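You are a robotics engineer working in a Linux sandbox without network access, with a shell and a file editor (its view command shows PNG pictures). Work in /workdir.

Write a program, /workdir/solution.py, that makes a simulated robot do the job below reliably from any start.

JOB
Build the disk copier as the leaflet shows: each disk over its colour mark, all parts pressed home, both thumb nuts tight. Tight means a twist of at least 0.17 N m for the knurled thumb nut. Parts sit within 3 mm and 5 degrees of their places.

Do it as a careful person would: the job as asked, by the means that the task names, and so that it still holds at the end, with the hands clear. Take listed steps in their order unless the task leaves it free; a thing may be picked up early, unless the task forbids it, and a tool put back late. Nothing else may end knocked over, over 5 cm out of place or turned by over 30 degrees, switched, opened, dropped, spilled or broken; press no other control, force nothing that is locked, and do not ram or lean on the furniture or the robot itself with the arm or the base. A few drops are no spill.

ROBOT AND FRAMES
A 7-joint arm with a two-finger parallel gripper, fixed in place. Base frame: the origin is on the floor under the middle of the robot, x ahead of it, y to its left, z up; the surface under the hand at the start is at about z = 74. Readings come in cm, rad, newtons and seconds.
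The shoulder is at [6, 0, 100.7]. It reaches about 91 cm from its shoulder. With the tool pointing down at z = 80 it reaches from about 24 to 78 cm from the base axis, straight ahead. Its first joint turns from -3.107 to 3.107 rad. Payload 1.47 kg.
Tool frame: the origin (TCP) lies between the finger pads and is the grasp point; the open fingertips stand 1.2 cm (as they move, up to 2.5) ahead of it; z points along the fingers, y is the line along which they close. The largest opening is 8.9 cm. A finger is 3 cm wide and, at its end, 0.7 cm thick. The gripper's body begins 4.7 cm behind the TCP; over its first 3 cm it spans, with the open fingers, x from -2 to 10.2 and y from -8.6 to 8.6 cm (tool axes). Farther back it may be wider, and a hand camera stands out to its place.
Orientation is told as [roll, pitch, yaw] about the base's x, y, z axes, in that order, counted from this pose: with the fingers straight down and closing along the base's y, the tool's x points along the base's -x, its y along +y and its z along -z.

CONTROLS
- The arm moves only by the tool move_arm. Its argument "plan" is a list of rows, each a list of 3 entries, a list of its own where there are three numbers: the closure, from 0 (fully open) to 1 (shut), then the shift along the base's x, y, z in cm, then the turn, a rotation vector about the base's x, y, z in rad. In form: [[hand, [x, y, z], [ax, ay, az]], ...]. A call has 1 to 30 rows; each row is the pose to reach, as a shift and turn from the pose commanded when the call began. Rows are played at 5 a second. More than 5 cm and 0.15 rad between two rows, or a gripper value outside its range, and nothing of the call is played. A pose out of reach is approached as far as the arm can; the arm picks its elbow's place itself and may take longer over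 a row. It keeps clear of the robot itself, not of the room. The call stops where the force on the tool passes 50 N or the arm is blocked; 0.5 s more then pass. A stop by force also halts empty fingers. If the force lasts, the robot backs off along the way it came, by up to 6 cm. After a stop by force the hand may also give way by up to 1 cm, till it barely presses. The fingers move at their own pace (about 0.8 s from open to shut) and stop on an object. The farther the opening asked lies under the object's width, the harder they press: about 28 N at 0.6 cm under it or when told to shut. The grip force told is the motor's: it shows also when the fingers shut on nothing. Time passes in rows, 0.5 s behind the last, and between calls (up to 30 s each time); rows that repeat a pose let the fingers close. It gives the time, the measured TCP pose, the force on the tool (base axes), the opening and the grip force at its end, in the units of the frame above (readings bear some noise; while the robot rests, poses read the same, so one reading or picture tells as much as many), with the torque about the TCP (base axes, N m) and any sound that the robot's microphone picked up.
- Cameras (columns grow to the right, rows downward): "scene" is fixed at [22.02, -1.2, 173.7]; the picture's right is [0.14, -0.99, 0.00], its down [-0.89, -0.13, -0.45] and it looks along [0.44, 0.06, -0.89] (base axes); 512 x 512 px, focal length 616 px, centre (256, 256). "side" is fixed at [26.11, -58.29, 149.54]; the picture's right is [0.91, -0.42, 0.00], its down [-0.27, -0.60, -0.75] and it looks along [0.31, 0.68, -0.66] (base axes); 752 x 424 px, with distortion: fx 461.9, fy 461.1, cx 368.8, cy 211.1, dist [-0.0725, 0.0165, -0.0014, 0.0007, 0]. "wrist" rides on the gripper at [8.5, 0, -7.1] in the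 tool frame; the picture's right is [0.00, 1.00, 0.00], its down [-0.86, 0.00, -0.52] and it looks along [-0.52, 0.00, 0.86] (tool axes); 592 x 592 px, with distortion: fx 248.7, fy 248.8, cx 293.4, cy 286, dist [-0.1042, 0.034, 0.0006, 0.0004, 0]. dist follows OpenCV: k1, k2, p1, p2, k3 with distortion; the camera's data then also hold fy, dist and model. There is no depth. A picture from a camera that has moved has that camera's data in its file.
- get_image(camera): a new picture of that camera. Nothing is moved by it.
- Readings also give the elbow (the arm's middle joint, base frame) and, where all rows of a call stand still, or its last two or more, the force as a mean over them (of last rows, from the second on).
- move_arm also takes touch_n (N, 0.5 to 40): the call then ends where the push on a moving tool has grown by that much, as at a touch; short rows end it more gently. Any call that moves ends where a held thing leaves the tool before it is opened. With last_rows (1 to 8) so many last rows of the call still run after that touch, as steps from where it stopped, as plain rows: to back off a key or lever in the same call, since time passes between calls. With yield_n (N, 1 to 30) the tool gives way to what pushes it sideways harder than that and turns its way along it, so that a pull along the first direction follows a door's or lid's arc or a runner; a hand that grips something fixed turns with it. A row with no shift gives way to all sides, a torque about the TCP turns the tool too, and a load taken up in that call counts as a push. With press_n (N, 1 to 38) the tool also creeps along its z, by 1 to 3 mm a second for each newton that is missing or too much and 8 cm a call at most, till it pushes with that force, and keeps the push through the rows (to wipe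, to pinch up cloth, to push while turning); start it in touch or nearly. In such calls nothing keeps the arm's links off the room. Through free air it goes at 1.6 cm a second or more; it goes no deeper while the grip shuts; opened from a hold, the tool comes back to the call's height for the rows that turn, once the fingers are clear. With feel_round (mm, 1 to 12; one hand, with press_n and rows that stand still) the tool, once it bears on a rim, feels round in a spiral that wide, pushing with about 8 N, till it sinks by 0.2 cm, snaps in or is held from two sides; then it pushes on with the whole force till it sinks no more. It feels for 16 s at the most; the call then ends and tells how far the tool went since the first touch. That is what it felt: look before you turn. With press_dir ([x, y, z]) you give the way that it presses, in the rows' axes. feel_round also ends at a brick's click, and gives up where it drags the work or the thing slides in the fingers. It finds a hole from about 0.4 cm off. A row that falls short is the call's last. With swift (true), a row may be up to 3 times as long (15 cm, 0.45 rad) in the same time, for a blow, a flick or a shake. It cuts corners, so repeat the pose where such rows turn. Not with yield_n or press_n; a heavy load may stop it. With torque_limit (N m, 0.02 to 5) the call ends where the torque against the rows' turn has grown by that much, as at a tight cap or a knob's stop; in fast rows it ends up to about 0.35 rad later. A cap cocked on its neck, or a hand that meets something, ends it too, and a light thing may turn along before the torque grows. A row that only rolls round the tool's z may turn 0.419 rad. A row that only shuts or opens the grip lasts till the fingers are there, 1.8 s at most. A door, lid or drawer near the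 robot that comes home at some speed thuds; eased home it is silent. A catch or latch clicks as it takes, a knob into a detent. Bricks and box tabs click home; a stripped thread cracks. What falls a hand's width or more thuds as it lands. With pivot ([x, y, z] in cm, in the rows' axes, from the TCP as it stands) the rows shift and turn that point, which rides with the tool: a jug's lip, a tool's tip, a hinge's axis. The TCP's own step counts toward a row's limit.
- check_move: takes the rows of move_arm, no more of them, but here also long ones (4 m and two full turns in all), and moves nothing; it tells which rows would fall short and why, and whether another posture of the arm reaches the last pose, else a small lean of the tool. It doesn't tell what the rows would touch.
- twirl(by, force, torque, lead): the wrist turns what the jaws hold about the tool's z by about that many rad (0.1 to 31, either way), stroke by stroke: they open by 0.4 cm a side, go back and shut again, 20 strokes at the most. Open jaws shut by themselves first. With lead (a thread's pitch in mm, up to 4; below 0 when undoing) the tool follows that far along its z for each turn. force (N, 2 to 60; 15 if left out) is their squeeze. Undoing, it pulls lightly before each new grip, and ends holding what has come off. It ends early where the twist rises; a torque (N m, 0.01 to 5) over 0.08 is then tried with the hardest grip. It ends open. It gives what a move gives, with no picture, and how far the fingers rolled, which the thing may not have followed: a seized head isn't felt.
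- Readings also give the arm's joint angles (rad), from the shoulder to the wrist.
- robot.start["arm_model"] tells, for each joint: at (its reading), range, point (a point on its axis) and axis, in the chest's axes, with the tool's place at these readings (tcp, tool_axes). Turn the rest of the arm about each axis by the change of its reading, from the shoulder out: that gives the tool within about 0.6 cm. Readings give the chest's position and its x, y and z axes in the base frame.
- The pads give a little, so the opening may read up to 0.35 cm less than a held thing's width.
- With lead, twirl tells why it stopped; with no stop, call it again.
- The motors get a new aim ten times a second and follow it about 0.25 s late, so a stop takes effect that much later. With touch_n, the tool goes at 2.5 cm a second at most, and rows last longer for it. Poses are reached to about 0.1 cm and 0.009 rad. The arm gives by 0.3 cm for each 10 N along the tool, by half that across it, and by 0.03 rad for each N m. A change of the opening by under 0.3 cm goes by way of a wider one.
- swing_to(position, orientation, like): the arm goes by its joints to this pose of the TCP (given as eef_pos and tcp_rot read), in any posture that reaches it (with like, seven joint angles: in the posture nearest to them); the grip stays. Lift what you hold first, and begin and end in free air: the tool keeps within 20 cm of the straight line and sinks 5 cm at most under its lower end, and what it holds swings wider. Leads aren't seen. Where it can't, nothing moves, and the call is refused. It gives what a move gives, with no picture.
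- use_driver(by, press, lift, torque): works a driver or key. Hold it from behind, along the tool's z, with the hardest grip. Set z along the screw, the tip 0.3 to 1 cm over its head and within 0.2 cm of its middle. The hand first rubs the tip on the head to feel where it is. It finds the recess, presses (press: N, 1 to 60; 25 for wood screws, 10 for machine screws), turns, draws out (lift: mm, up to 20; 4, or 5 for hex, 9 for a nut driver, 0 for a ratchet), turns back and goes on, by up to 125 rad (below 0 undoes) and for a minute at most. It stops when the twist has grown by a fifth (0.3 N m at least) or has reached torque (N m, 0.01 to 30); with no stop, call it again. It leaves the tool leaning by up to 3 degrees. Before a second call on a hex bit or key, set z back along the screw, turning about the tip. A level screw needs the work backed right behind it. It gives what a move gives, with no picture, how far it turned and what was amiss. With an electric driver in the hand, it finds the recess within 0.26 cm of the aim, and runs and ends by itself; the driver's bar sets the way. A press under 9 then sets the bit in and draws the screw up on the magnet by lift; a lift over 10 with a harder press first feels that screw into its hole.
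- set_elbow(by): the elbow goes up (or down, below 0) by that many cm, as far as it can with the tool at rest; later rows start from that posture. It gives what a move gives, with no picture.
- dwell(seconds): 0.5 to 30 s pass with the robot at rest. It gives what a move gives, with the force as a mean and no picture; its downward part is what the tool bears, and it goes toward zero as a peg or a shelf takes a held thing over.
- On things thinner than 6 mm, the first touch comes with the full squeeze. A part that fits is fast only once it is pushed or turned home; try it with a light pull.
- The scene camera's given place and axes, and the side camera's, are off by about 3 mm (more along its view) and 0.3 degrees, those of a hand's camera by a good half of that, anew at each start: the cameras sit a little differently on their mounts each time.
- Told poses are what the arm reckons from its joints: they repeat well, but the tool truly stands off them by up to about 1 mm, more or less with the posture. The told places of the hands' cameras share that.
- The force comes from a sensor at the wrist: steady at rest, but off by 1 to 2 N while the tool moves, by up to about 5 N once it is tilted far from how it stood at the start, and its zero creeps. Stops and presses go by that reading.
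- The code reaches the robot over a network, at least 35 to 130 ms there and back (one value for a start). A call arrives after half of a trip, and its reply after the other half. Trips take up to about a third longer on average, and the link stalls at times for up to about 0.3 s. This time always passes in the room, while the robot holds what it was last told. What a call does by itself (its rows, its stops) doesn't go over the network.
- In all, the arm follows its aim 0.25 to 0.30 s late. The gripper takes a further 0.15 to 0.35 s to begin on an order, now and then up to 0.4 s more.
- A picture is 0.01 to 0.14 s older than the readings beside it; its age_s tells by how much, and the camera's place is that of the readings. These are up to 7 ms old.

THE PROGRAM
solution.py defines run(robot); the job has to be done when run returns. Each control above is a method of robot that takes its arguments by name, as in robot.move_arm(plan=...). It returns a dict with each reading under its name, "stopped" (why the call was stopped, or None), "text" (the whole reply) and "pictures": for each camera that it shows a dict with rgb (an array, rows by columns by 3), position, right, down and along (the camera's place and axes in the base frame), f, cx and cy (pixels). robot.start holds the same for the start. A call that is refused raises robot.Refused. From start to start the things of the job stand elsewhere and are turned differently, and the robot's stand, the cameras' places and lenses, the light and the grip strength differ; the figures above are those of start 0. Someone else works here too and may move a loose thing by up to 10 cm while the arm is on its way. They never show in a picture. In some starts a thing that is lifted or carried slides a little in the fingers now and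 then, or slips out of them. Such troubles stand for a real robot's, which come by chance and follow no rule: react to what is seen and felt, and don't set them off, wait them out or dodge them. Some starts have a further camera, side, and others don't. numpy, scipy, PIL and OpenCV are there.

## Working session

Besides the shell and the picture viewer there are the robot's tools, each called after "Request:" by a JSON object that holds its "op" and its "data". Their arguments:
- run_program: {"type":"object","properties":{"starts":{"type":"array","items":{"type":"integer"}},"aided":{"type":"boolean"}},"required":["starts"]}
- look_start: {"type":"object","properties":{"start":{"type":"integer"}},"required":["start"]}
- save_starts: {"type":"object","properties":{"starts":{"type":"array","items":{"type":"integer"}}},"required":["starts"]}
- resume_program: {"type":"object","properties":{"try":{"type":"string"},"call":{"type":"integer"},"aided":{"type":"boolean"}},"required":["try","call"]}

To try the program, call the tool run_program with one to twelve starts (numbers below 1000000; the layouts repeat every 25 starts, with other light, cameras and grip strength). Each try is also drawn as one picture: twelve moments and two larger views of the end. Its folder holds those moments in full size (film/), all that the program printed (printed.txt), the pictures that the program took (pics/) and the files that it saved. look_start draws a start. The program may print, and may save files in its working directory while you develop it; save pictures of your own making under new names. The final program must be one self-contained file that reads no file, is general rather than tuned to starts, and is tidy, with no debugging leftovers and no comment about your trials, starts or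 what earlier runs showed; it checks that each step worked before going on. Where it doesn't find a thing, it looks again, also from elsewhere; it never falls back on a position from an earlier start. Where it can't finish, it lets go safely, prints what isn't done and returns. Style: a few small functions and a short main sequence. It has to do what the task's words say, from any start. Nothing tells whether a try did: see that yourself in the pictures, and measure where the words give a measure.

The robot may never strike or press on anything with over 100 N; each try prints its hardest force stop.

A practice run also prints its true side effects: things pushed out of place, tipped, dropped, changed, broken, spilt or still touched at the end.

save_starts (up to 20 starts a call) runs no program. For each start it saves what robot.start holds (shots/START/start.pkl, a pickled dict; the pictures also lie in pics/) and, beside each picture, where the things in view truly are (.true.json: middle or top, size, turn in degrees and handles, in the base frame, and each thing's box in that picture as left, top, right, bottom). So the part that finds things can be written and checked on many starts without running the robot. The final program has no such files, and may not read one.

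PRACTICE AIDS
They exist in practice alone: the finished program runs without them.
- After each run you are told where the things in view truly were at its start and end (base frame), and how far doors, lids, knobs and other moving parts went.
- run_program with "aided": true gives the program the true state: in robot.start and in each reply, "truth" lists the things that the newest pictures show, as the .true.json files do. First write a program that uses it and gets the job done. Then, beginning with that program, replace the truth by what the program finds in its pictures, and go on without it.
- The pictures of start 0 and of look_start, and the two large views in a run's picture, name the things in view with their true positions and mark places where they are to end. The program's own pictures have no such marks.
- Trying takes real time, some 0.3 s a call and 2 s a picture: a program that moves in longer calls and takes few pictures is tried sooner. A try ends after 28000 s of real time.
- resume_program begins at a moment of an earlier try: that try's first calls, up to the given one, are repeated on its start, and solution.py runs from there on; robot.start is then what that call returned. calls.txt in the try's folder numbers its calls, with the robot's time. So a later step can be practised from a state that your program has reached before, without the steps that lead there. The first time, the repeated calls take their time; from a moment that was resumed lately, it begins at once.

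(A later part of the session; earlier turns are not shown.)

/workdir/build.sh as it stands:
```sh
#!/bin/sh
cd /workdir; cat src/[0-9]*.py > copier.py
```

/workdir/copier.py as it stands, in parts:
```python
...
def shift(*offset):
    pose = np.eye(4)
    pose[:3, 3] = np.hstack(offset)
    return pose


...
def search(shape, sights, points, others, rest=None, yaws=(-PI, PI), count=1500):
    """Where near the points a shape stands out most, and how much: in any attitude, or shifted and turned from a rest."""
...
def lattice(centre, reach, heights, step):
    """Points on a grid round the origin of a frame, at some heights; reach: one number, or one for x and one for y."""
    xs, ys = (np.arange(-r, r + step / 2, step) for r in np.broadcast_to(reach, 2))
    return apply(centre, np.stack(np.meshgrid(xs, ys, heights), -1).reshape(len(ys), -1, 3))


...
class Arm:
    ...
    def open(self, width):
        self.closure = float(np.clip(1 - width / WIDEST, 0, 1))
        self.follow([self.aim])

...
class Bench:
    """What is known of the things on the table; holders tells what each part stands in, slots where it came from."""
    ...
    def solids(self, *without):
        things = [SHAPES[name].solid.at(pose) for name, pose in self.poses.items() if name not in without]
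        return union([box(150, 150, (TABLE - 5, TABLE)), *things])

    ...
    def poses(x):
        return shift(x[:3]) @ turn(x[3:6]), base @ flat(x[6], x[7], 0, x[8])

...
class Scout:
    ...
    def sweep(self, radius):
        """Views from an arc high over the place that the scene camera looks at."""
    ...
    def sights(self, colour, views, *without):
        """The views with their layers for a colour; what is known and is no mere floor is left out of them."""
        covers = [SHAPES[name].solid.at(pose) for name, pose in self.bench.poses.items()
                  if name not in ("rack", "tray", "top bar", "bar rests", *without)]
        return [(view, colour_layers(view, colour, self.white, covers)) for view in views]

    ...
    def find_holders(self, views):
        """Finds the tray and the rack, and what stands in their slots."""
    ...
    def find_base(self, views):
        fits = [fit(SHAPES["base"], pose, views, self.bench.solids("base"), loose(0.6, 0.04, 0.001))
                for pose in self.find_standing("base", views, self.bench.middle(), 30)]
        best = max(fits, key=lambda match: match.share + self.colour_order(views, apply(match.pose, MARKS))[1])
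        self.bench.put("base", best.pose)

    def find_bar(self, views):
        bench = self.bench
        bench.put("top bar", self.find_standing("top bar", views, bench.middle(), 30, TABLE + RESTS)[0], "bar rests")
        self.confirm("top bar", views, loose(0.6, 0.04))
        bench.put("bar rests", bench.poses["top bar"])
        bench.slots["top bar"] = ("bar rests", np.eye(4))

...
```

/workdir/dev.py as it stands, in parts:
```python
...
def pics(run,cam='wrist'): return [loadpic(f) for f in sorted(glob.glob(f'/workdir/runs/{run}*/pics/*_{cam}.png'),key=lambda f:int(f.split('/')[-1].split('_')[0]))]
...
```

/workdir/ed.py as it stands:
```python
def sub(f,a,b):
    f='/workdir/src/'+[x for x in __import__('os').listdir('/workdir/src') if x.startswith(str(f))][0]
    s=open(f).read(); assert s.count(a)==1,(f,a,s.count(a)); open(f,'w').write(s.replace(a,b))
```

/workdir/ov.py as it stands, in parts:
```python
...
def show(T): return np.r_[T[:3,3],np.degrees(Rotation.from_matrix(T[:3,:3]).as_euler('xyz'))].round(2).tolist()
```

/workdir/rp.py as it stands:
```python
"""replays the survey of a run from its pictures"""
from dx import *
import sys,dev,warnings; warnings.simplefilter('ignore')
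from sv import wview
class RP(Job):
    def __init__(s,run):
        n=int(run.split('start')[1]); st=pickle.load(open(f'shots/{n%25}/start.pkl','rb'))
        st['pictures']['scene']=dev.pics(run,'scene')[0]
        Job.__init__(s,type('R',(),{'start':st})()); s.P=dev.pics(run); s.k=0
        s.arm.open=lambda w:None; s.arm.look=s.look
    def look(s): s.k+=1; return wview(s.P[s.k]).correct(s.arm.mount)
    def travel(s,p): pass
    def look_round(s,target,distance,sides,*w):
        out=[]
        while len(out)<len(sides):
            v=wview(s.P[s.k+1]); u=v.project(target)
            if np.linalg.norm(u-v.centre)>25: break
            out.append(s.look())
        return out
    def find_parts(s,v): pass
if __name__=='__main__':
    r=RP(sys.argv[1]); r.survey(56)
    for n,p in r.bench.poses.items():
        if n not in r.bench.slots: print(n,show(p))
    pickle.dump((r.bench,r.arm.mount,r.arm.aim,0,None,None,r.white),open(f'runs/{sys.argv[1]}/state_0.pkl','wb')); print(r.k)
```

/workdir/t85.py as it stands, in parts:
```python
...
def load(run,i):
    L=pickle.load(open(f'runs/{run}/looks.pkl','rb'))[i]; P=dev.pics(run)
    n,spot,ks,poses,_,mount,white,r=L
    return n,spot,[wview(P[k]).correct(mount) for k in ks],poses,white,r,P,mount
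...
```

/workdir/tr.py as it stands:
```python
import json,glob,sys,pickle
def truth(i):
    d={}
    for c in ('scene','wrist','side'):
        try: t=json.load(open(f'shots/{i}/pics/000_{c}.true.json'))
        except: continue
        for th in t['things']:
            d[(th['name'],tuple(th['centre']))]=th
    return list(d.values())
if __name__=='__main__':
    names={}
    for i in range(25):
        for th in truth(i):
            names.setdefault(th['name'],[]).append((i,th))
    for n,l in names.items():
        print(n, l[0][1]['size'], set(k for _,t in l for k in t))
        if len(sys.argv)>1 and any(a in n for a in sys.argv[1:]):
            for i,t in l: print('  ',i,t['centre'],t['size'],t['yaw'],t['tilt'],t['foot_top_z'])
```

```bash
cd /workdir; cp -r src src_old_1505; python - <<'E'
from ed import sub
sub(55,'''        points = lattice(centre, reach, [floor - centre[2, 3] + 2 * shape.solid.halves[0, 2]], 1.0)
        pose, merit = search(shape, self.sights(shape.colour, views), points, self.bench.solids(name), shift(floor * Z))
''','''        sights, others = self.sights(shape.colour, views), self.bench.solids(name)
        areas = [lattice(centre, k * reach, [floor - centre[2, 3] + 2 * shape.solid.halves[0, 2]], 1.0) for k in (1, 0.5)]
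        pose, merit = max((search(shape, sights, area, others, shift(floor * Z)) for area in areas), key=lambda entry: entry[1])
''')
sub(55,'for radius in (56, 50, 61):','for radius in (56, 50, 61, 53, 59):')
E
./build.sh; diff copier.py solution.py
cat > t101.py <<'E'
from rp import *
from tr import truth
for run in sys.argv[1:]:
    r=RP(run); n=int(run.split('start')[1]); T={t['name']:t for t in truth(n%25)}
    r.bench=Bench(); views=r.sweep(56); r.find_holders(views); r.find_bar(views); r.find_base(views); b=r.bench
    print(run,show(b.poses['base']),T['disk copier base']['centre'],T['disk copier base']['yaw'],(b.poses['top bar'][:2,3]-T['top bar']['centre'][:2]).round(1),(b.poses['red disk'][:2,3]-T['red disk caddy']['centre'][:2]).round(1),(b.poses['boot stick'][:2,3]-T['purple boot stick']['centre'][:2]).round(1),flush=True)
E
(timeout 100 python t101.py 034_start921 034_start915 034_start905 > a.out 2>&1 &); timeout 100 python t101.py 020_start300 034_start923 034_start917; sleep 2; cat a.out
```

```text
1278,1280c1278,1279
<         sights, others = self.sights(shape.colour, views), self.bench.solids(name)
<         areas = [lattice(centre, k * reach, [floor - centre[2, 3] + 2 * shape.solid.halves[0, 2]], 1.0) for k in (1, 0.5)]
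<         pose, merit = max((search(shape, sights, area, others, shift(floor * Z)) for area in areas), key=lambda entry: entry[1])
---
>         points = lattice(centre, reach, [floor - centre[2, 3] + 2 * shape.solid.halves[0, 2]], 1.0)
>         pose, merit = search(shape, self.sights(shape.colour, views), points, self.bench.solids(name), shift(floor * Z))
1427c1426
<         for radius in (56, 50, 61, 53, 59):
---
>         for radius in (56, 50, 61):
020_start300 [63.79, 3.41, 74.0, 0.01, -0.01, -90.64] [63.9, 3.5, 81.9] -91.0 [-0.3 -0.2] [ 0.1 -0.4] [-0.1  0.1]
034_start923 [57.76, -10.01, 74.0, -0.01, 0.0, -90.63] [57.7, -9.9, 81.9] -90.0 [-0.1 -0.2] [ 0.1 -0.2] [-0.1 -0.2]
034_start921 [58.11, -1.01, 74.0, -0.03, 0.0, -88.76] [58.1, -1.2, 81.9] -89.0 [0.  0.2] [-0.1  0.1] [0.  0.2]
034_start915 [7.85, -42.39, 74.0, -0.0, 0.04, 91.67] [7.7, -42.4, 81.9] 92.0 [0.2 0. ] [0.1 0.1] [ 0.2 -0. ]
```

```bash
cd /workdir; cp copier.py solution.py; cp solution.py solution_035.py; python -c "import solution; print('ok')"
```

```text
ok
```

Request:
{"op": "run_program", "data": {"starts": [1000,1002,1004,1007,1010,1012,1014,1024]}}

```text
start 1000: the program ran to its end; ended at 1568 s after 617 calls; force stops 0; side effects: none; picture: runs/035_start1000/film.png
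truly, at the start (base frame, cm): disk copier base middle [63.9, 3.5, 81.9], turned -91.0 degrees; ribbed guide wall middle [61.1, 26.7, 78.8], turned -88.0 degrees; ribbed guide wall middle [55.6, 26.6, 78.8], turned -88.0 degrees; square case fan middle [51.7, 6.5, 77.0], turned 169.0 degrees; white dust filter middle [49.9, 26.4, 78.3], turned 2.0 degrees; top bar middle [74.8, 4.0, 75.5], turned -90.0 degrees; copier memory module middle [74.4, -19.0, 76.3], turned -89.0 degrees; copier memory module middle [74.4, -23.0, 76.3], turned -89.0 degrees; gold heat sink middle [79.2, 6.5, 75.2], turned -58.0 degrees; black power module middle [74.0, -28.9, 74.9], turned 73.0 degrees; purple boot stick middle [57.8, -13.9, 77.2], turned -89.0 degrees; red disk caddy middle [69.9, 25.8, 80.1], turned -88.0 degrees; orange disk caddy middle [69.8, 32.9, 80.1], turned -88.0 degrees; yellow disk caddy middle [70.1, 21.0, 80.1], turned -88.0 degrees; green disk caddy middle [69.9, 28.2, 80.1], turned -88.0 degrees; blue disk caddy middle [70.0, 23.4, 80.1], turned -88.0 degrees
truly, at the end (base frame, cm): disk copier base middle [63.9, 3.5, 81.9], turned -91.0 degrees; ribbed guide wall middle [67.4, 4.3, 79.4], turned -91.0 degrees; ribbed guide wall middle [60.4, 4.3, 79.4], turned 89.0 degrees; square case fan middle [64.0, 10.9, 79.5], turned 89.0 degrees; white dust filter middle [64.0, 13.3, 80.4], turned -91.0 degrees; top bar middle [63.9, 3.5, 89.0], turned -91.0 degrees; copier memory module middle [63.8, -2.1, 78.2], turned -90.0 degrees; copier memory module middle [63.8, -4.0, 78.2], turned -91.0 degrees; gold heat sink middle [66.5, -6.3, 77.7], turned -1.0 degrees; black power module middle [60.9, -6.3, 77.6], turned 89.0 degrees; purple boot stick middle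 [60.6, 14.8, 78.9], turned -91.0 degrees; red disk caddy middle [63.9, 8.5, 82.9], turned -90.0 degrees; orange disk caddy middle [63.9, 6.8, 82.9], turned -91.0 degrees; yellow disk caddy middle [63.9, 5.1, 82.9], turned -91.0 degrees; green disk caddy middle [63.9, 3.4, 82.9], turned -90.0 degrees; blue disk caddy middle [63.8, 1.7, 82.9], turned -91.0 degrees
The copier is built, and both nuts are tight.

start 1002: the program ran to its end; ended at 1857 s after 696 calls; force stops 0; side effects: none; picture: runs/035_start1002/film.png
truly, at the start (base frame, cm): disk copier base middle [43.4, -10.6, 81.9], turned -180.0 degrees; ribbed guide wall middle [61.5, 11.8, 78.8], turned -94.0 degrees; ribbed guide wall middle [56.0, 12.2, 78.8], turned -94.0 degrees; square case fan middle [42.2, -22.0, 77.0], turned 76.0 degrees; white dust filter middle [50.3, 12.6, 78.3], turned -4.0 degrees; top bar middle [65.5, -11.3, 75.5], turned -85.0 degrees; copier memory module middle [69.3, -35.1, 76.3], turned -90.0 degrees; copier memory module middle [69.3, -39.1, 76.3], turned -90.0 degrees; gold heat sink middle [57.0, -46.7, 75.2], turned -7.0 degrees; black power module middle [64.4, -6.7, 76.7], turned 171.0 degrees; purple boot stick middle [52.8, -29.6, 77.2], turned -90.0 degrees; red disk caddy middle [70.2, 10.1, 80.1], turned -94.0 degrees; orange disk caddy middle [70.6, 17.3, 80.1], turned -94.0 degrees; yellow disk caddy middle [69.9, 5.3, 80.1], turned -94.0 degrees; green disk caddy middle [70.3, 12.5, 80.1], turned -94.0 degrees; blue disk caddy middle [70.0, 7.7, 80.1], turned -94.0 degrees
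truly, at the end (base frame, cm): disk copier base middle [43.4, -10.6, 81.9], turned -180.0 degrees; ribbed guide wall middle [44.1, -14.1, 79.4], turned -180.0 degrees; ribbed guide wall middle [44.1, -7.1, 79.4], turned 0.0 degrees; square case fan middle [50.8, -10.5, 79.5], turned -179.0 degrees; white dust filter middle [53.1, -10.5, 80.4], turned -180.0 degrees; top bar middle [43.4, -10.6, 89.0], turned 0.0 degrees; copier memory module middle [37.8, -10.6, 78.2], turned -180.0 degrees; copier memory module middle [35.9, -10.7, 78.2], turned -179.0 degrees; gold heat sink middle [33.6, -13.5, 77.7], turned -90.0 degrees; black power module middle [33.6, -7.9, 77.6], turned -179.0 degrees; purple boot stick middle [54.7, -7.1, 78.9], turned 0.0 degrees; red disk caddy middle [48.4, -10.6, 82.9], turned -180.0 degrees; orange disk caddy middle [46.7, -10.6, 82.9], turned -180.0 degrees; yellow disk caddy middle [45.0, -10.6, 82.9], turned -180.0 degrees; green disk caddy middle [43.3, -10.6, 82.9], turned -179.0 degrees; blue disk caddy middle [41.6, -10.6, 82.9], turned -180.0 degrees
Trouble with the heat sink: the heat sink is not where it was.
The copier is built, and both nuts are tight.

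start 1004: the program ran to its end; ended at 1886 s after 771 calls; force stops 0; side effects: none; picture: runs/035_start1004/film.png
truly, at the start (base frame, cm): disk copier base middle [58.4, -5.9, 81.9], turned -87.0 degrees; ribbed guide wall middle [63.2, 17.1, 78.8], turned -87.0 degrees; ribbed guide wall middle [57.7, 16.8, 78.8], turned -87.0 degrees; square case fan middle [45.7, -26.1, 77.0], turned -37.0 degrees; white dust filter middle [52.0, 16.4, 78.3], turned 3.0 degrees; top bar middle [69.8, -6.0, 75.5], turned -90.0 degrees; copier memory module middle [69.3, -30.0, 76.3], turned -90.0 degrees; copier memory module middle [69.3, -34.0, 76.3], turned -90.0 degrees; gold heat sink middle [48.0, -9.2, 75.0], turned -178.0 degrees; black power module middle [52.6, -39.8, 74.9], turned 82.0 degrees; purple boot stick middle [52.8, -24.6, 77.2], turned -90.0 degrees; red disk caddy middle [72.0, 16.4, 80.1], turned -87.0 degrees; orange disk caddy middle [71.6, 23.6, 80.1], turned -87.0 degrees; yellow disk caddy middle [72.3, 11.6, 80.1], turned -87.0 degrees; green disk caddy middle [71.9, 18.8, 80.1], turned -87.0 degrees; blue disk caddy middle [72.2, 14.0, 80.1], turned -87.0 degrees
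truly, at the end (base frame, cm): disk copier base middle [58.4, -5.9, 81.9], turned -87.0 degrees; ribbed guide wall middle [63.2, 17.1, 78.8], turned -87.0 degrees; ribbed guide wall middle [57.7, 16.8, 78.8], turned -87.0 degrees; square case fan middle [58.1, 1.4, 79.5], turned -87.0 degrees; white dust filter middle [57.5, 3.8, 81.0], turned -87.0 degrees; top bar middle [69.8, -6.0, 75.5], turned -90.0 degrees; copier memory module middle [58.7, -11.5, 78.2], turned -87.0 degrees; copier memory module middle [58.8, -13.4, 78.2], turned -87.0 degrees; gold heat sink middle [61.7, -15.6, 77.7], turned -177.0 degrees; black power module middle [56.1, -15.8, 77.6], turned 93.0 degrees; purple boot stick middle [54.5, 5.2, 78.9], turned -86.0 degrees; red disk caddy middle [72.0, 16.4, 80.1], turned -87.0 degrees; orange disk caddy middle [71.6, 23.6, 80.1], turned -87.0 degrees; yellow disk caddy middle [72.3, 11.6, 80.1], turned -87.0 degrees; green disk caddy middle [71.9, 18.8, 80.1], turned -87.0 degrees; blue disk caddy middle [72.2, 14.0, 80.1], turned -87.0 degrees
Trouble with the dust filter: the dust filter does not show in its seat.
solution.py:574: RuntimeWarning: overflow encountered in exp
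  return np.exp(-(off / spread ** 2) ** 2 / 8) / (1 + np.exp((darkest - light) / soft) + np.exp((light - lightest) / soft))
Trouble with the dust filter: the dust filter does not show in its seat.
Trouble with the dust filter: the dust filter does not show in its seat.
Trouble with the dust filter: the dust filter was not found.
Trouble with the dust filter: the dust filter does not show in its seat.
Trouble with the dust filter: the dust filter does not show in its seat.
Stopped, since the dust filter could not be fitted. Not done: dust filter, front wall, back wall, red disk, orange disk, yellow disk, green disk, blue disk, white disk, top bar, left nut, right nut.

start 1007: the program ran to its end; ended at 1504 s after 587 calls; force stops 0; side effects: none; picture: runs/035_start1007/film.png
truly, at the start (base frame, cm): disk copier base middle [56.8, -6.0, 81.9], turned -90.0 degrees; ribbed guide wall middle [62.5, 17.6, 78.8], turned -90.0 degrees; ribbed guide wall middle [57.0, 17.6, 78.8], turned -90.0 degrees; square case fan middle [65.3, -42.1, 77.0], turned -4.0 degrees; white dust filter middle [51.3, 17.6, 78.3], turned 0.0 degrees; top bar middle [68.6, -5.9, 75.5], turned -85.0 degrees; copier memory module middle [69.3, -29.4, 76.3], turned -90.0 degrees; copier memory module middle [69.3, -33.4, 76.3], turned -90.0 degrees; gold heat sink middle [64.7, -5.8, 75.0], turned -92.0 degrees; black power module middle [48.4, -8.7, 74.9], turned -26.0 degrees; purple boot stick middle [52.8, -23.8, 77.2], turned -90.0 degrees; red disk caddy middle [71.3, 16.4, 80.1], turned -90.0 degrees; orange disk caddy middle [71.3, 23.6, 80.1], turned -90.0 degrees; yellow disk caddy middle [71.3, 11.6, 80.1], turned -90.0 degrees; green disk caddy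 middle [71.3, 18.8, 80.1], turned -90.0 degrees; blue disk caddy middle [71.3, 14.0, 80.1], turned -90.0 degrees
truly, at the end (base frame, cm): disk copier base middle [56.8, -6.0, 81.9], turned -90.0 degrees; ribbed guide wall middle [60.3, -5.2, 79.4], turned -90.0 degrees; ribbed guide wall middle [53.3, -5.2, 79.4], turned 90.0 degrees; square case fan middle [56.8, 1.4, 79.5], turned 90.0 degrees; white dust filter middle [56.8, 3.8, 80.4], turned -90.0 degrees; top bar middle [56.8, -6.1, 89.0], turned 90.0 degrees; copier memory module middle [56.8, -11.6, 78.2], turned -90.0 degrees; copier memory module middle [56.8, -13.5, 78.2], turned -90.0 degrees; gold heat sink middle [59.6, -15.8, 77.7], turned -180.0 degrees; black power module middle [54.0, -15.8, 77.6], turned -90.0 degrees; purple boot stick middle [53.4, 5.3, 78.9], turned -90.0 degrees; red disk caddy middle [56.8, -1.0, 82.9], turned -90.0 degrees; orange disk caddy middle [56.8, -2.7, 82.9], turned -90.0 degrees; yellow disk caddy middle [56.8, -4.4, 82.9], turned -90.0 degrees; green disk caddy middle [56.8, -6.1, 82.9], turned -90.0 degrees; blue disk caddy middle [56.8, -7.8, 82.9], turned -90.0 degrees
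The copier is built, and both nuts are tight.

start 1010: the program ran to its end; ended at 1764 s after 698 calls; force stops 0; side effects: none; picture: runs/035_start1010/film.png
truly, at the start (base frame, cm): disk copier base middle [43.7, 5.8, 81.9], turned 4.0 degrees; ribbed guide wall middle [62.5, 22.6, 78.8], turned -90.0 degrees; ribbed guide wall middle [57.0, 22.6, 78.8], turned -90.0 degrees; square case fan middle [44.7, -7.8, 77.0], turned -78.0 degrees; white dust filter middle [51.3, 22.6, 78.3], turned 0.0 degrees; top bar middle [65.4, -1.0, 75.5], turned -85.0 degrees; copier memory module middle [64.3, -25.2, 76.3], turned -91.0 degrees; copier memory module middle [64.2, -29.2, 76.3], turned -91.0 degrees; gold heat sink middle [46.7, -35.6, 75.0], turned 63.0 degrees; black power module middle [70.7, -5.2, 75.1], turned 7.0 degrees; purple boot stick middle [47.9, -19.4, 77.2], turned -91.0 degrees; red disk caddy middle [71.3, 21.4, 80.1], turned -90.0 degrees; orange disk caddy middle [71.3, 28.6, 80.1], turned -90.0 degrees; yellow disk caddy middle [71.3, 16.6, 80.1], turned -90.0 degrees; green disk caddy middle [71.3, 23.8, 80.1], turned -90.0 degrees; blue disk caddy middle [71.3, 19.0, 80.1], turned -90.0 degrees
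truly, at the end (base frame, cm): disk copier base middle [43.7, 5.8, 81.9], turned 4.0 degrees; ribbed guide wall middle [42.7, 9.2, 79.4], turned 4.0 degrees; ribbed guide wall middle [43.2, 2.2, 79.4], turned -176.0 degrees; square case fan middle [36.4, 5.2, 79.5], turned 4.0 degrees; white dust filter middle [34.0, 5.0, 80.4], turned 4.0 degrees; top bar middle [43.6, 5.8, 89.0], turned 4.0 degrees; copier memory module middle [49.3, 6.2, 78.2], turned 4.0 degrees; copier memory module middle [51.2, 6.3, 78.2], turned 4.0 degrees; gold heat sink middle [53.3, 9.3, 77.7], turned 94.0 degrees; black power module middle [53.7, 3.7, 77.6], turned -175.0 degrees; purple boot stick middle [32.7, 1.6, 78.9], turned 4.0 degrees; red disk caddy middle [38.7, 5.4, 82.9], turned 4.0 degrees; orange disk caddy middle [40.4, 5.5, 82.9], turned 4.0 degrees; yellow disk caddy middle [42.1, 5.7, 82.9], turned 4.0 degrees; green disk caddy middle [43.8, 5.8, 82.9], turned 4.0 degrees; blue disk caddy middle [45.5, 5.9, 82.9], turned 4.0 degrees
The copier is built, and both nuts are tight.

start 1012: the program ran to its end; ended at 1705 s after 677 calls; force stops 0; side effects: none; picture: runs/035_start1012/film.png
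truly, at the start (base frame, cm): disk copier base middle [42.8, 3.7, 81.9], turned -100.0 degrees; ribbed guide wall middle [60.5, 27.9, 78.8], turned -90.0 degrees; ribbed guide wall middle [55.0, 27.9, 78.8], turned -90.0 degrees; square case fan middle [70.5, -31.8, 77.0], turned -94.0 degrees; white dust filter middle [49.3, 28.0, 78.3], turned 0.0 degrees; top bar middle [67.5, 4.0, 75.5], turned -80.0 degrees; copier memory module middle [68.3, -19.5, 76.3], turned -89.0 degrees; copier memory module middle [68.3, -23.5, 76.3], turned -89.0 degrees; gold heat sink middle [63.2, -33.2, 75.0], turned -93.0 degrees; black power module middle [56.3, 0.9, 74.9], turned 54.0 degrees; purple boot stick middle [51.6, -14.4, 77.2], turned -89.0 degrees; red disk caddy middle [69.2, 26.6, 80.1], turned -90.0 degrees; orange disk caddy middle [69.3, 33.8, 80.1], turned -90.0 degrees; yellow disk caddy middle [69.2, 21.8, 80.1], turned -90.0 degrees; green disk caddy middle [69.3, 29.0, 80.1], turned -90.0 degrees; blue disk caddy middle [69.2, 24.2, 80.1], turned -90.0 degrees
truly, at the end (base frame, cm): disk copier base middle [42.8, 3.7, 81.9], turned -100.0 degrees; ribbed guide wall middle [60.5, 27.9, 78.8], turned -90.0 degrees; ribbed guide wall middle [55.0, 27.9, 78.8], turned -90.0 degrees; square case fan middle [44.1, 10.9, 79.5], turned 80.0 degrees; white dust filter middle [44.2, 13.4, 80.9], turned -100.0 degrees; top bar middle [67.5, 4.0, 75.5], turned -80.0 degrees; copier memory module middle [41.8, -1.8, 78.2], turned -100.0 degrees; copier memory module middle [41.5, -3.7, 78.2], turned -100.0 degrees; gold heat sink middle [43.8, -6.4, 77.7], turned 170.0 degrees; black power module middle [38.3, -5.5, 77.6], turned -100.0 degrees; purple boot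 stick middle [41.5, 15.4, 78.9], turned -100.0 degrees; red disk caddy middle [69.2, 26.6, 80.1], turned -90.0 degrees; orange disk caddy middle [69.3, 33.8, 80.1], turned -90.0 degrees; yellow disk caddy middle [69.2, 21.8, 80.1], turned -90.0 degrees; green disk caddy middle [69.3, 29.0, 80.1], turned -90.0 degrees; blue disk caddy middle [69.2, 24.2, 80.1], turned -90.0 degrees
Trouble with the dust filter: the dust filter does not show in its seat.
solution.py:574: RuntimeWarning: overflow encountered in exp
  return np.exp(-(off / spread ** 2) ** 2 / 8) / (1 + np.exp((darkest - light) / soft) + np.exp((light - lightest) / soft))
Trouble with the dust filter: the dust filter does not show in its seat.
Trouble with the dust filter: the dust filter does not show in its seat.
Trouble with the dust filter: the dust filter does not show in its seat.
Trouble with the dust filter: the dust filter does not show in its seat.
Trouble with the dust filter: the dust filter does not show in its seat.
Stopped, since the dust filter could not be fitted. Not done: dust filter, front wall, back wall, red disk, orange disk, yellow disk, green disk, blue disk, white disk, top bar, left nut, right nut.

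start 1014: the program ran to its end; ended at 2096 s after 817 calls; force stops 0; side effects: none; picture: runs/035_start1014/film.png
truly, at the start (base frame, cm): disk copier base middle [47.0, 2.9, 81.9], turned 161.0 degrees; ribbed guide wall middle [61.8, 21.5, 78.8], turned -91.0 degrees; ribbed guide wall middle [56.3, 21.6, 78.8], turned -91.0 degrees; square case fan middle [43.1, -24.3, 77.0], turned -160.0 degrees; white dust filter middle [50.6, 21.8, 78.3], turned -1.0 degrees; top bar middle [71.6, -1.6, 75.5], turned -90.0 degrees; copier memory module middle [69.3, -25.0, 76.3], turned -90.0 degrees; copier memory module middle [69.3, -29.0, 76.3], turned -90.0 degrees; gold heat sink middle [41.3, -14.9, 75.0], turned -96.0 degrees; black power module middle [46.6, -34.3, 74.9], turned 14.0 degrees; purple boot stick middle [52.8, -19.6, 77.2], turned -90.0 degrees; red disk caddy middle [70.5, 20.1, 80.1], turned -91.0 degrees; orange disk caddy middle [70.7, 27.3, 80.1], turned -91.0 degrees; yellow disk caddy middle [70.4, 15.3, 80.1], turned -91.0 degrees; green disk caddy middle [70.6, 22.5, 80.1], turned -91.0 degrees; blue disk caddy middle [70.5, 17.7, 80.1], turned -91.0 degrees
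truly, at the end (base frame, cm): disk copier base middle [47.0, 2.8, 81.9], turned 161.0 degrees; ribbed guide wall middle [46.6, -0.7, 79.4], turned 161.0 degrees; ribbed guide wall middle [48.9, 5.9, 79.4], turned -19.0 degrees; square case fan middle [54.0, 0.4, 79.5], turned 161.0 degrees; white dust filter middle [56.2, -0.4, 80.4], turned 161.0 degrees; top bar middle [46.9, 2.8, 89.0], turned -19.0 degrees; copier memory module middle [41.7, 4.7, 78.2], turned 161.0 degrees; copier memory module middle [39.9, 5.3, 78.2], turned 161.0 degrees; gold heat sink middle [36.8, 3.4, 77.7], turned -109.0 degrees; black power module middle [38.6, 8.7, 77.6], turned 161.0 degrees; purple boot stick middle [58.8, 2.4, 78.9], turned -19.0 degrees; red disk caddy middle [51.7, 1.2, 82.9], turned 161.0 degrees; orange disk caddy middle [50.1, 1.8, 82.9], turned 161.0 degrees; yellow disk caddy middle [48.5, 2.3, 82.9], turned 161.0 degrees; green disk caddy middle [46.9, 2.9, 82.9], turned 161.0 degrees; blue disk caddy middle [45.3, 3.4, 82.9], turned 161.0 degrees
Trouble with the green disk: it slipped out of the fingers.
Trouble with the top bar: it slipped out of the fingers.
The copier is built, and both nuts are tight.

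start 1024: the program ran to its end; ended at 1857 s after 705 calls; force stops 0; side effects: none; picture: runs/035_start1024/film.png
truly, at the start (base frame, cm): disk copier base middle [58.4, -0.1, 81.9], turned 85.0 degrees; ribbed guide wall middle [62.5, 22.6, 78.8], turned -90.0 degrees; ribbed guide wall middle [57.0, 22.6, 78.8], turned -90.0 degrees; square case fan middle [40.3, -14.6, 77.0], turned 12.0 degrees; white dust filter middle [51.3, 22.6, 78.3], turned 0.0 degrees; top bar middle [72.1, -1.8, 75.5], turned -88.0 degrees; copier memory module middle [70.1, -26.3, 76.3], turned -92.0 degrees; copier memory module middle [70.0, -30.3, 76.3], turned -92.0 degrees; gold heat sink middle [61.8, -37.4, 75.0], turned 18.0 degrees; black power module middle [46.9, -34.6, 74.9], turned -16.0 degrees; purple boot stick middle [53.8, -20.3, 77.2], turned -92.0 degrees; red disk caddy middle [71.3, 21.4, 80.1], turned -90.0 degrees; orange disk caddy middle [71.3, 28.6, 80.1], turned -90.0 degrees; yellow disk caddy middle [71.3, 16.6, 80.1], turned -90.0 degrees; green disk caddy middle [71.3, 23.8, 80.1], turned -90.0 degrees; blue disk caddy middle [71.3, 19.0, 80.1], turned -90.0 degrees
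truly, at the end (base frame, cm): disk copier base middle [58.4, -0.1, 81.9], turned 85.0 degrees; ribbed guide wall middle [54.8, -0.5, 79.4], turned 85.0 degrees; ribbed guide wall middle [61.8, -1.1, 79.4], turned -95.0 degrees; square case fan middle [57.8, -7.5, 79.5], turned 85.0 degrees; white dust filter middle [57.6, -9.8, 80.4], turned -95.0 degrees; top bar middle [58.4, 0.0, 89.0], turned 85.0 degrees; copier memory module middle [58.8, 5.5, 78.2], turned 86.0 degrees; copier memory module middle [59.0, 7.4, 78.2], turned 85.0 degrees; gold heat sink middle [56.4, 9.9, 77.7], turned 85.0 degrees; black power module middle [61.9, 9.5, 77.6], turned -95.0 degrees; purple boot stick middle [60.8, -11.6, 78.9], turned -95.0 degrees; red disk caddy middle [57.9, -5.1, 82.9], turned 85.0 degrees; orange disk caddy middle [58.1, -3.4, 82.9], turned 85.0 degrees; yellow disk caddy middle [58.2, -1.7, 82.9], turned 85.0 degrees; green disk caddy middle [58.4, 0.0, 82.9], turned 85.0 degrees; blue disk caddy middle [58.5, 1.7, 82.9], turned 85.0 degrees
Trouble with the left nut: the left nut is not where it was.
The copier is built, and both nuts are tight.
```

```bash
cd /workdir; sed -n 14,38p src/20_parts.py; grep -n -A12 "^def filter_shape" src/20_parts.py; grep -n "filter" src/*.py | cut -c1-170; cat > t102.py <<'E'
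import dev,sys,glob,json,numpy as np
for run in sys.argv[1:]:
    fs=sorted(glob.glob(f'runs/{run}/pics/*_wrist.json'))
    print(run,[(i,int(f.split('/')[-1][:3]),np.round(json.load(open(f))['position'],0).tolist()) for i,f in enumerate(fs) if 44<i<75])
E
python t102.py 035_start1004 035_start1012; head -c 600 runs/035_start1004/calls.txt
```

```text
DISK_X = -5.02 + 1.7 * np.arange(6)
POST_X, POST_TOP, STUD_TOP = 12.0, 14.7, 15.9
TABLE, BOARD, SLAB, RESTS = 74.0, 2.48, 1.8, 1.2
WIDEST = 8.9
PITCH = 0.08

# Where each part ends on the base, in the leaflet's order; mouth is the height at which it enters, and glides
# is how far above its seat it may be left to its guides where the fingers have no room farther down.
Seat = namedtuple("Seat", "x y z yaw mouth snaps glides", defaults=(False, 0))
SEATS = {
    "power module": Seat(9.8, -2.8, 2.7, 0, 3.1, True), "heat sink": Seat(9.8, 2.8, 2.7, 0, 3.1, True),
    "outer memory": Seat(7.5, 0, 2.7, 0, 3.2, True), "inner memory": Seat(5.6, 0, 2.7, 0, 3.2, True),
    "fan": Seat(-7.43, 0, 2.5, 0, 3.7),
    "boot stick": Seat(-11.35, -3.41, 2.7, 0, 3.3, True), "dust filter": Seat(-9.82, 0, 2.5, 0, 3.85),
    "front wall": Seat(-0.77, -3.72, 1.1, PI, 2.5), "back wall": Seat(-0.77, 3.72, 1.1, 0, 2.5),
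    **{f"{colour} disk": Seat(x, 0, 3.12, 0, 9.9, True, 1.3) for colour, x in zip(DISK_COLOURS, DISK_X)},
    "top bar": Seat(0, 0, POST_TOP, 0, STUD_TOP, False, 0.6),
    "left nut": Seat(-POST_X, 0, POST_TOP + 0.6, 0, STUD_TOP),
    "right nut": Seat(POST_X, 0, POST_TOP + 0.6, 0, STUD_TOP),
}


def edges_of(*solids):
    return np.concatenate([outline(solid) for solid in solids])

src/20_parts.py:11:PLATES = (*CARDS, "dust filter", *(f"{colour} disk" for colour in DISK_COLOURS))
src/20_parts.py:27:    "boot stick": Seat(-11.35, -3.41, 2.7, 0, 3.3, True), "dust filter": Seat(-9.82, 0, 2.5, 0, 3.85),
src/20_parts.py:153:    "dust filter": tabbed_shape(0.46, 6.16, 6.18, (-1.06, 1.06), 7.78, "bright frame", HALF_TURNS,
src/20_parts.py:170:    "dust filter": ("rack", flat(0, -11.0, 0.4, PI / 2)), "boot stick": ("tray", flat(-5.0, -9.5, 1.0, 0)),
src/30_vision.py:73:    level = ndimage.maximum_filter1d(light.mean(-1), 13, axis=1)[:, 1:-1] + 1e-4
src/30_vision.py:123:        sharp = ndimage.gaussian_filter1d(support, blur, axis=1) - ndimage.gaussian_filter1d(support, 7, axis=1)
src/30_vision.py:136:    peaks = np.where(profiles >= ndimage.maximum_filter1d(profiles, 3, axis=1), profiles / (profiles + 0.15), 0)
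src/50_plan.py:215:    if name in bench.slots and name not in (*CARDS, "dust filter"):      # their slots are too narrow to find again
035_start1004 [(45, 189, [61.0, -6.0, 101.0]), (46, 192, [61.0, -6.0, 88.0]), (47, 201, [68.0, -23.0, 100.0]), (48, 203, [69.0, -23.0, 87.0]), (49, 209, [58.0, -3.0, 101.0]), (50, 212, [58.0, -3.0, 88.0]), (51, 220, [68.0, -20.0, 100.0]), (52, 222, [69.0, -21.0, 88.0]), (53, 228, [58.0, -2.0, 102.0]), (54, 231, [58.0, -2.0, 89.0]), (55, 239, [53.0, -32.0, 99.0]), (56, 241, [53.0, -32.0, 89.0]), (57, 247, [59.0, -8.0, 102.0]), (58, 250, [59.0, -8.0, 90.0]), (59, 256, [59.0, -8.0, 93.0]), (60, 260, [53.0, -36.0, 98.0]), (61, 262, [53.0, -36.0, 88.0]), (62, 272, [55.0, -6.0, 101.0]), (63, 276, [55.0, -6.0, 88.0]), (64, 286, [61.0, 17.0, 100.0]), (65, 288, [61.0, 17.0, 92.0]), (66, 294, [58.0, -5.0, 106.0]), (67, 297, [59.0, -6.0, 94.0]), (68, 311, [58.0, -5.0, 95.0]), (69, 318, [38.0, -12.0, 104.0]), (70, 322, [61.0, 9.0, 104.0]), (71, 329, [57.0, -28.0, 104.0]), (72, 334, [67.0, -21.0, 99.0]), (73, 340, [34.0, -41.0, 104.0]), (74, 344, [42.0, -7.0, 104.0])]
035_start1012 [(45, 205, [45.0, 3.0, 101.0]), (46, 208, [45.0, 3.0, 88.0]), (47, 217, [68.0, -13.0, 100.0]), (48, 219, [68.0, -13.0, 87.0]), (49, 224, [43.0, 7.0, 101.0]), (50, 228, [43.0, 7.0, 88.0]), (51, 236, [68.0, -11.0, 100.0]), (52, 238, [68.0, -11.0, 88.0]), (53, 243, [43.0, 7.0, 102.0]), (54, 247, [43.0, 7.0, 89.0]), (55, 255, [71.0, -22.0, 98.0]), (56, 257, [71.0, -22.0, 88.0]), (57, 263, [42.0, 1.0, 101.0]), (58, 266, [42.0, 1.0, 88.0]), (59, 272, [42.0, 1.0, 92.0]), (60, 276, [52.0, -26.0, 98.0]), (61, 278, [52.0, -26.0, 88.0]), (62, 285, [40.0, 5.0, 101.0]), (63, 288, [40.0, 4.0, 88.0]), (64, 297, [58.0, 28.0, 100.0]), (65, 299, [59.0, 28.0, 92.0]), (66, 305, [43.0, 4.0, 106.0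]), (67, 308, [43.0, 4.0, 94.0]), (68, 321, [43.0, 4.0, 95.0]), (69, 329, [38.0, -5.0, 104.0]), (70, 332, [57.0, 17.0, 104.0]), (71, 338, [57.0, -20.0, 104.0]), (72, 344, [62.0, -19.0, 104.0]), (73, 351, [33.0, -33.0, 104.0]), (74, 356, [38.0, 2.0, 104.0])]
1 1.2 s move_arm
2 2.8 s move_arm
3 3.8 s swing_to
4 4.9 s swing_to
5 6.0 s swing_to
6 7.2 s swing_to
7 13.9 s move_arm
8 17.4 s move_arm
9 18.7 s swing_to
10 19.8 s swing_to
11 20.8 s swing_to
12 20.9 s get_image
13 23.1 s move_arm
14 23.1 s get_image
15 25.3 s move_arm
16 26.3 s swing_to
17 26.4 s get_image
18 28.6 s move_arm
19 28.6 s get_image
20 30.9 s move_arm
21 31.9 s swing_to
22 32.0 s get_image
23 34.2 s move_arm
24 34.2 s get_image
25 36.5 s move_arm
26 37.5 s swing_to
27 37.6 s get_image
28 69.1 s move_arm
29 70.3 s swing_to
30 71.2 s swing_to
31 72.2 s swing_to
32 73.1 s swing_to
```

```bash
cd /workdir; cat > t103.py <<'E'
import dev,cv2,numpy as np,sys
ims=[]
for run in sys.argv[1:]:
    P=dev.pics(run)
    ims+=[cv2.putText(cv2.resize(np.ascontiguousarray(P[k]['rgb'][170:470,146:446]),(400,400),interpolation=cv2.INTER_CUBIC),str(k),(5,25),0,0.8,(255,255,0),2) for k in (64,65,66,67,68)]
cv2.imwrite('o.png',np.vstack([np.hstack(ims[i:i+5]) for i in range(0,len(ims),5)])[...,::-1])
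E
python t103.py 035_start1004 035_start1012 035_start1007 035_start1000; sed -n 284,313p runs/035_start1004/calls.txt | tr '\n' ';'; echo; sed -n 295,323p runs/035_start1012/calls.txt | tr '\n' ';'; sed -n 150,156p src/20_parts.py; grep -n -A12 "^def tabbed_shape" src/20_parts.py; sed -n 62,175p src/30_vision.py
```

```text
284 656.5 s get_image;285 663.1 s move_arm;286 665.5 s move_arm;287 666.4 s swing_to;288 666.5 s get_image;289 673.1 s move_arm;290 675.9 s move_arm;291 677.0 s swing_to;292 678.2 s swing_to;293 679.2 s swing_to;294 679.3 s get_image;295 686.1 s move_arm;296 688.2 s move_arm;297 689.4 s swing_to;298 690.4 s swing_to;299 690.5 s get_image;300 697.1 s move_arm;301 699.9 s move_arm;302 701.0 s swing_to;303 702.0 s swing_to;304 703.1 s swing_to;305 703.2 s get_image;306 709.8 s move_arm;307 712.5 s move_arm;308 712.6 s get_image;309 722.9 s move_arm;310 724.1 s move_arm;311 725.4 s swing_to;312 726.5 s swing_to;313 727.6 s swing_to;
295 724.8 s move_arm;296 724.9 s get_image;297 731.6 s move_arm;298 734.8 s move_arm;299 736.0 s swing_to;300 737.2 s swing_to;301 738.3 s swing_to;302 738.5 s get_image;303 745.2 s move_arm;304 747.9 s move_arm;305 749.2 s swing_to;306 750.4 s swing_to;307 750.5 s get_image;308 757.3 s move_arm;309 760.6 s move_arm;310 761.9 s swing_to;311 763.0 s swing_to;312 764.3 s swing_to;313 765.5 s swing_to;314 765.6 s get_image;315 772.4 s move_arm;316 775.5 s move_arm;317 776.8 s swing_to;318 778.0 s swing_to;319 778.1 s get_image;320 788.6 s move_arm;321 790.1 s move_arm;322 791.3 s swing_to;323 792.6 s swing_to;    "fan": block_shape(1.5, 6.0, (0, 6.0), "black", HALF_TURNS,
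                       [face_ring(r, side * x, 3.0) for r, x in ((2.77, 0.75), (1.05, 0.75)) for side in (-1, 1)]),
    "boot stick": stick_shape(),
    "dust filter": tabbed_shape(0.46, 6.16, 6.18, (-1.06, 1.06), 7.78, "bright frame", HALF_TURNS,
                                [face_ring(2.67, x, 3.0) for x in (-0.23, 0.23)]),
    "back wall": wall_shape(), "front wall": wall_shape(),
    **{f"{colour} disk": disk_shape(colour) for colour in DISK_COLOURS},
69:def tabbed_shape(thick, wide, high, tab, top, colour, alike, prints):
70-    """A plate with a tab on its upper edge."""
71-    body, lug = box(thick / 2, wide / 2, (0, high)), box(thick / 2, tab, (high, top))
72-    path = [(-wide / 2, 0), (-wide / 2, high), (tab[0], high), (tab[0], top), (tab[1], top), (tab[1], high),
73-            (wide / 2, high), (wide / 2, 0)]
74-    a, b = (np.c_[np.full(8, side * thick / 2), path] for side in (-1, 1))
75-    edges = [np.stack(pair, axis=1) for pair in ((a, b), (a, np.roll(a, 1, 0)), (b, np.roll(b, 1, 0)))]
76-    both = union([body, lug])
77-    return Shape(both, np.concatenate(edges + prints), colour, [(body, 1), (lug, 1), (both, 0)], alike)
78-
79-
80-def disk_shape(colour):
81-    panels = [box((x, x), 3.09, (0.3, 9.3)) for x in (-0.47, 0.47)] + [box((0.47, 0.47), 2.6, (2.55, 8.46))]
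STEP = 0.5      # px between the samples of an edge profile


def edge_profiles(view, points, tangents, width):
    """How strong an edge the picture has beside each point, from 0 to 1, and the way across it."""
    pixels = view.project(points)
    along = unit(view.project(points + 0.01 * tangents) - pixels)
    across = along[:, ::-1] * (1, -1)
    offsets = np.arange(-width - 1, width + 2) * STEP
    line = pixels[:, None] + offsets[:, None] * across[:, None]
    light = sample(cv2.LUT(view.rgb, LIGHT), np.stack([line + k * along[:, None] for k in (-1, 0, 1)], 1)).mean(1)
    level = ndimage.maximum_filter1d(light.mean(-1), 13, axis=1)[:, 1:-1] + 1e-4
    steps = np.linalg.norm(light[:, 2:] - light[:, :-2], axis=-1)
    return steps / (1.1 * level + 0.35 * level ** (1 - 1 / GAMMA)), across


Match = namedtuple("Match", "pose share count")      # share: of its edge points, how many were found


def twist(centre, amounts):
    """The motion by a shift and a turn about a centre."""
    return shift(centre + amounts[:3]) @ turn(amounts[3:]) @ shift(-centre)


def loose(xy, yaw, z=0.02, lean=0.001):
    """How far off a standing thing's pose may be: one row for each way that it can move."""
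    return np.diag([xy, xy, z, lean, lean, yaw])


def sliding(shape, pose, share, least):
    """How far off a part may be that can have slid along each of its sides, by a share of its size."""
    doubt = loose(0, 0.02, 0, 0.02)
    doubt[:3, :3] = (np.maximum(share * shape.solid.halves[0], least) * pose[:3, :3]).T
    return doubt


def observe(views, points, tangents, solids, motions, scale):
    """Edge profiles at the points that show, and the px by which each of the motions carries them."""
    shown = [(view, view.shows(points, solids)) for view in views]
    shown = [(view, seen) for view, seen in shown if seen.any()]
    if not shown:
        return np.zeros((0, 25)), np.zeros((0, len(motions)))
    slides = [np.stack([view.project(points[seen] + 1e-3 * m[seen]) - view.project(points[seen]) for m in motions], 1)
              * 1e3 for view, seen in shown]
    spread = scale * np.percentile(np.linalg.norm(np.concatenate(slides), axis=(1, 2)), 80)
    width = int(np.clip(2 * spread / STEP, 12, 120))
    found = [edge_profiles(view, points[seen], tangents[seen], width) for view, seen in shown]
    return (np.concatenate([strength for strength, _ in found]),
            np.concatenate([np.einsum("nki,ni->nk", s, across) for s, (_, across) in zip(slides, found)]))


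def best_amounts(profiles, slopes, prior, scale):
    """A narrowing random search for the amounts of motion that bring most points on to edges."""
    random = np.random.default_rng(0)
    telling = np.linalg.norm(slopes, axis=1)
    keep = random.permutation(np.flatnonzero(telling >= 0.15 * np.percentile(telling, 95)))[:900]
    support, slopes = profiles[keep] / (profiles[keep] + 0.15), slopes[keep] / STEP
    rows, middle = np.arange(len(support))[:, None], support.shape[1] // 2
    tries = np.zeros((1, len(prior)))
    for count, size in ((1500, 1.0), (500, 0.35), (300, 0.12), (200, 0.05)):
        blur = np.clip(0.2 * size * scale * np.median(np.linalg.norm(slopes, axis=1)), 0.6, 4)
        sharp = ndimage.gaussian_filter1d(support, blur, axis=1) - ndimage.gaussian_filter1d(support, 7, axis=1)
        sharp[:, [0, -1]] = 0
        fresh = tries[np.arange(count) % len(tries)] + size * scale * random.normal(size=(count, len(prior)))
        tries = np.concatenate([tries, fresh])
        places = np.clip(np.rint(slopes @ tries.T).astype(int) + middle, 0, 2 * middle)
        scores = sharp[rows, places].mean(0) * np.exp(-0.02 * ((tries + prior) ** 2).sum(1))
        tries = tries[np.argsort(-scores)[:12]]
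    return tries[0]


def nearest_edges(profiles):
    """For each profile, how many px off its nearest clear edge lies, and how clear it is."""
    offsets = (np.arange(profiles.shape[1]) - profiles.shape[1] // 2) * STEP
    peaks = np.where(profiles >= ndimage.maximum_filter1d(profiles, 3, axis=1), profiles / (profiles + 0.15), 0)
    at = np.clip((peaks * np.exp(-offsets ** 2 / 4.5)).argmax(1), 1, len(offsets) - 2)
    rows = np.arange(len(profiles))
    a, b, c = (profiles[rows, at + k] for k in (-1, 0, 1))
    fine = np.clip((a - c) / (2 * (a - 2 * b + c) - 1e-9), -1, 1)
    return offsets[at] + fine * STEP, np.clip((b - 0.03) / 0.07, 0, 1)


def polish(offsets, weights, slopes, prior):
    """Robust least squares for the amounts of motion that close the offsets."""
    amounts = np.zeros(len(prior))
    for _ in range(8):
        w = weights / (1 + ((offsets - slopes @ amounts) / 0.6) ** 2)
        amounts = np.linalg.solve(slopes.T @ (w[:, None] * slopes) + 4 * np.eye(len(prior)),
                                  slopes.T @ (w * offsets) - 4 * prior)
    return amounts


def fit(shape, pose, views, others, doubt, centre=None, searches=(1.0, 0.3)):
    """Moves a shape, within the doubt about its pose, till its edges lie on those of the views."""
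    length = np.linalg.norm(shape.edges[:, 1] - shape.edges[:, 0], axis=1).sum()
    points, tangents = edge_points(shape.edges, np.clip(length / 500, 0.2, 0.6))
    centre = apply(pose, middle_of(shape)) if centre is None else centre
    total, now = np.zeros(len(doubt)), pose
    for scale in (*searches, 0, 0):
        world = apply(now, points)
        motions = [way[:3] + np.cross(way[3:], world - centre) for way in doubt]
        profiles, slopes = observe(views, world, tangents @ now[:3, :3].T, union([others, shape.solid.at(now)]),
                                   motions, scale)
        if len(profiles) < 12:
            return Match(pose, 0.0, 0)
        if scale:
            total += best_amounts(profiles, slopes, total, scale)
        else:
            offsets, weights = nearest_edges(profiles)
            amounts = polish(offsets, weights, slopes, total)
            total += amounts
        now = twist(centre, total @ doubt) @ pose
    return Match(now, float((weights * np.exp(-(offsets - slopes @ amounts) ** 2 / 1.0)).mean()), len(weights))
```

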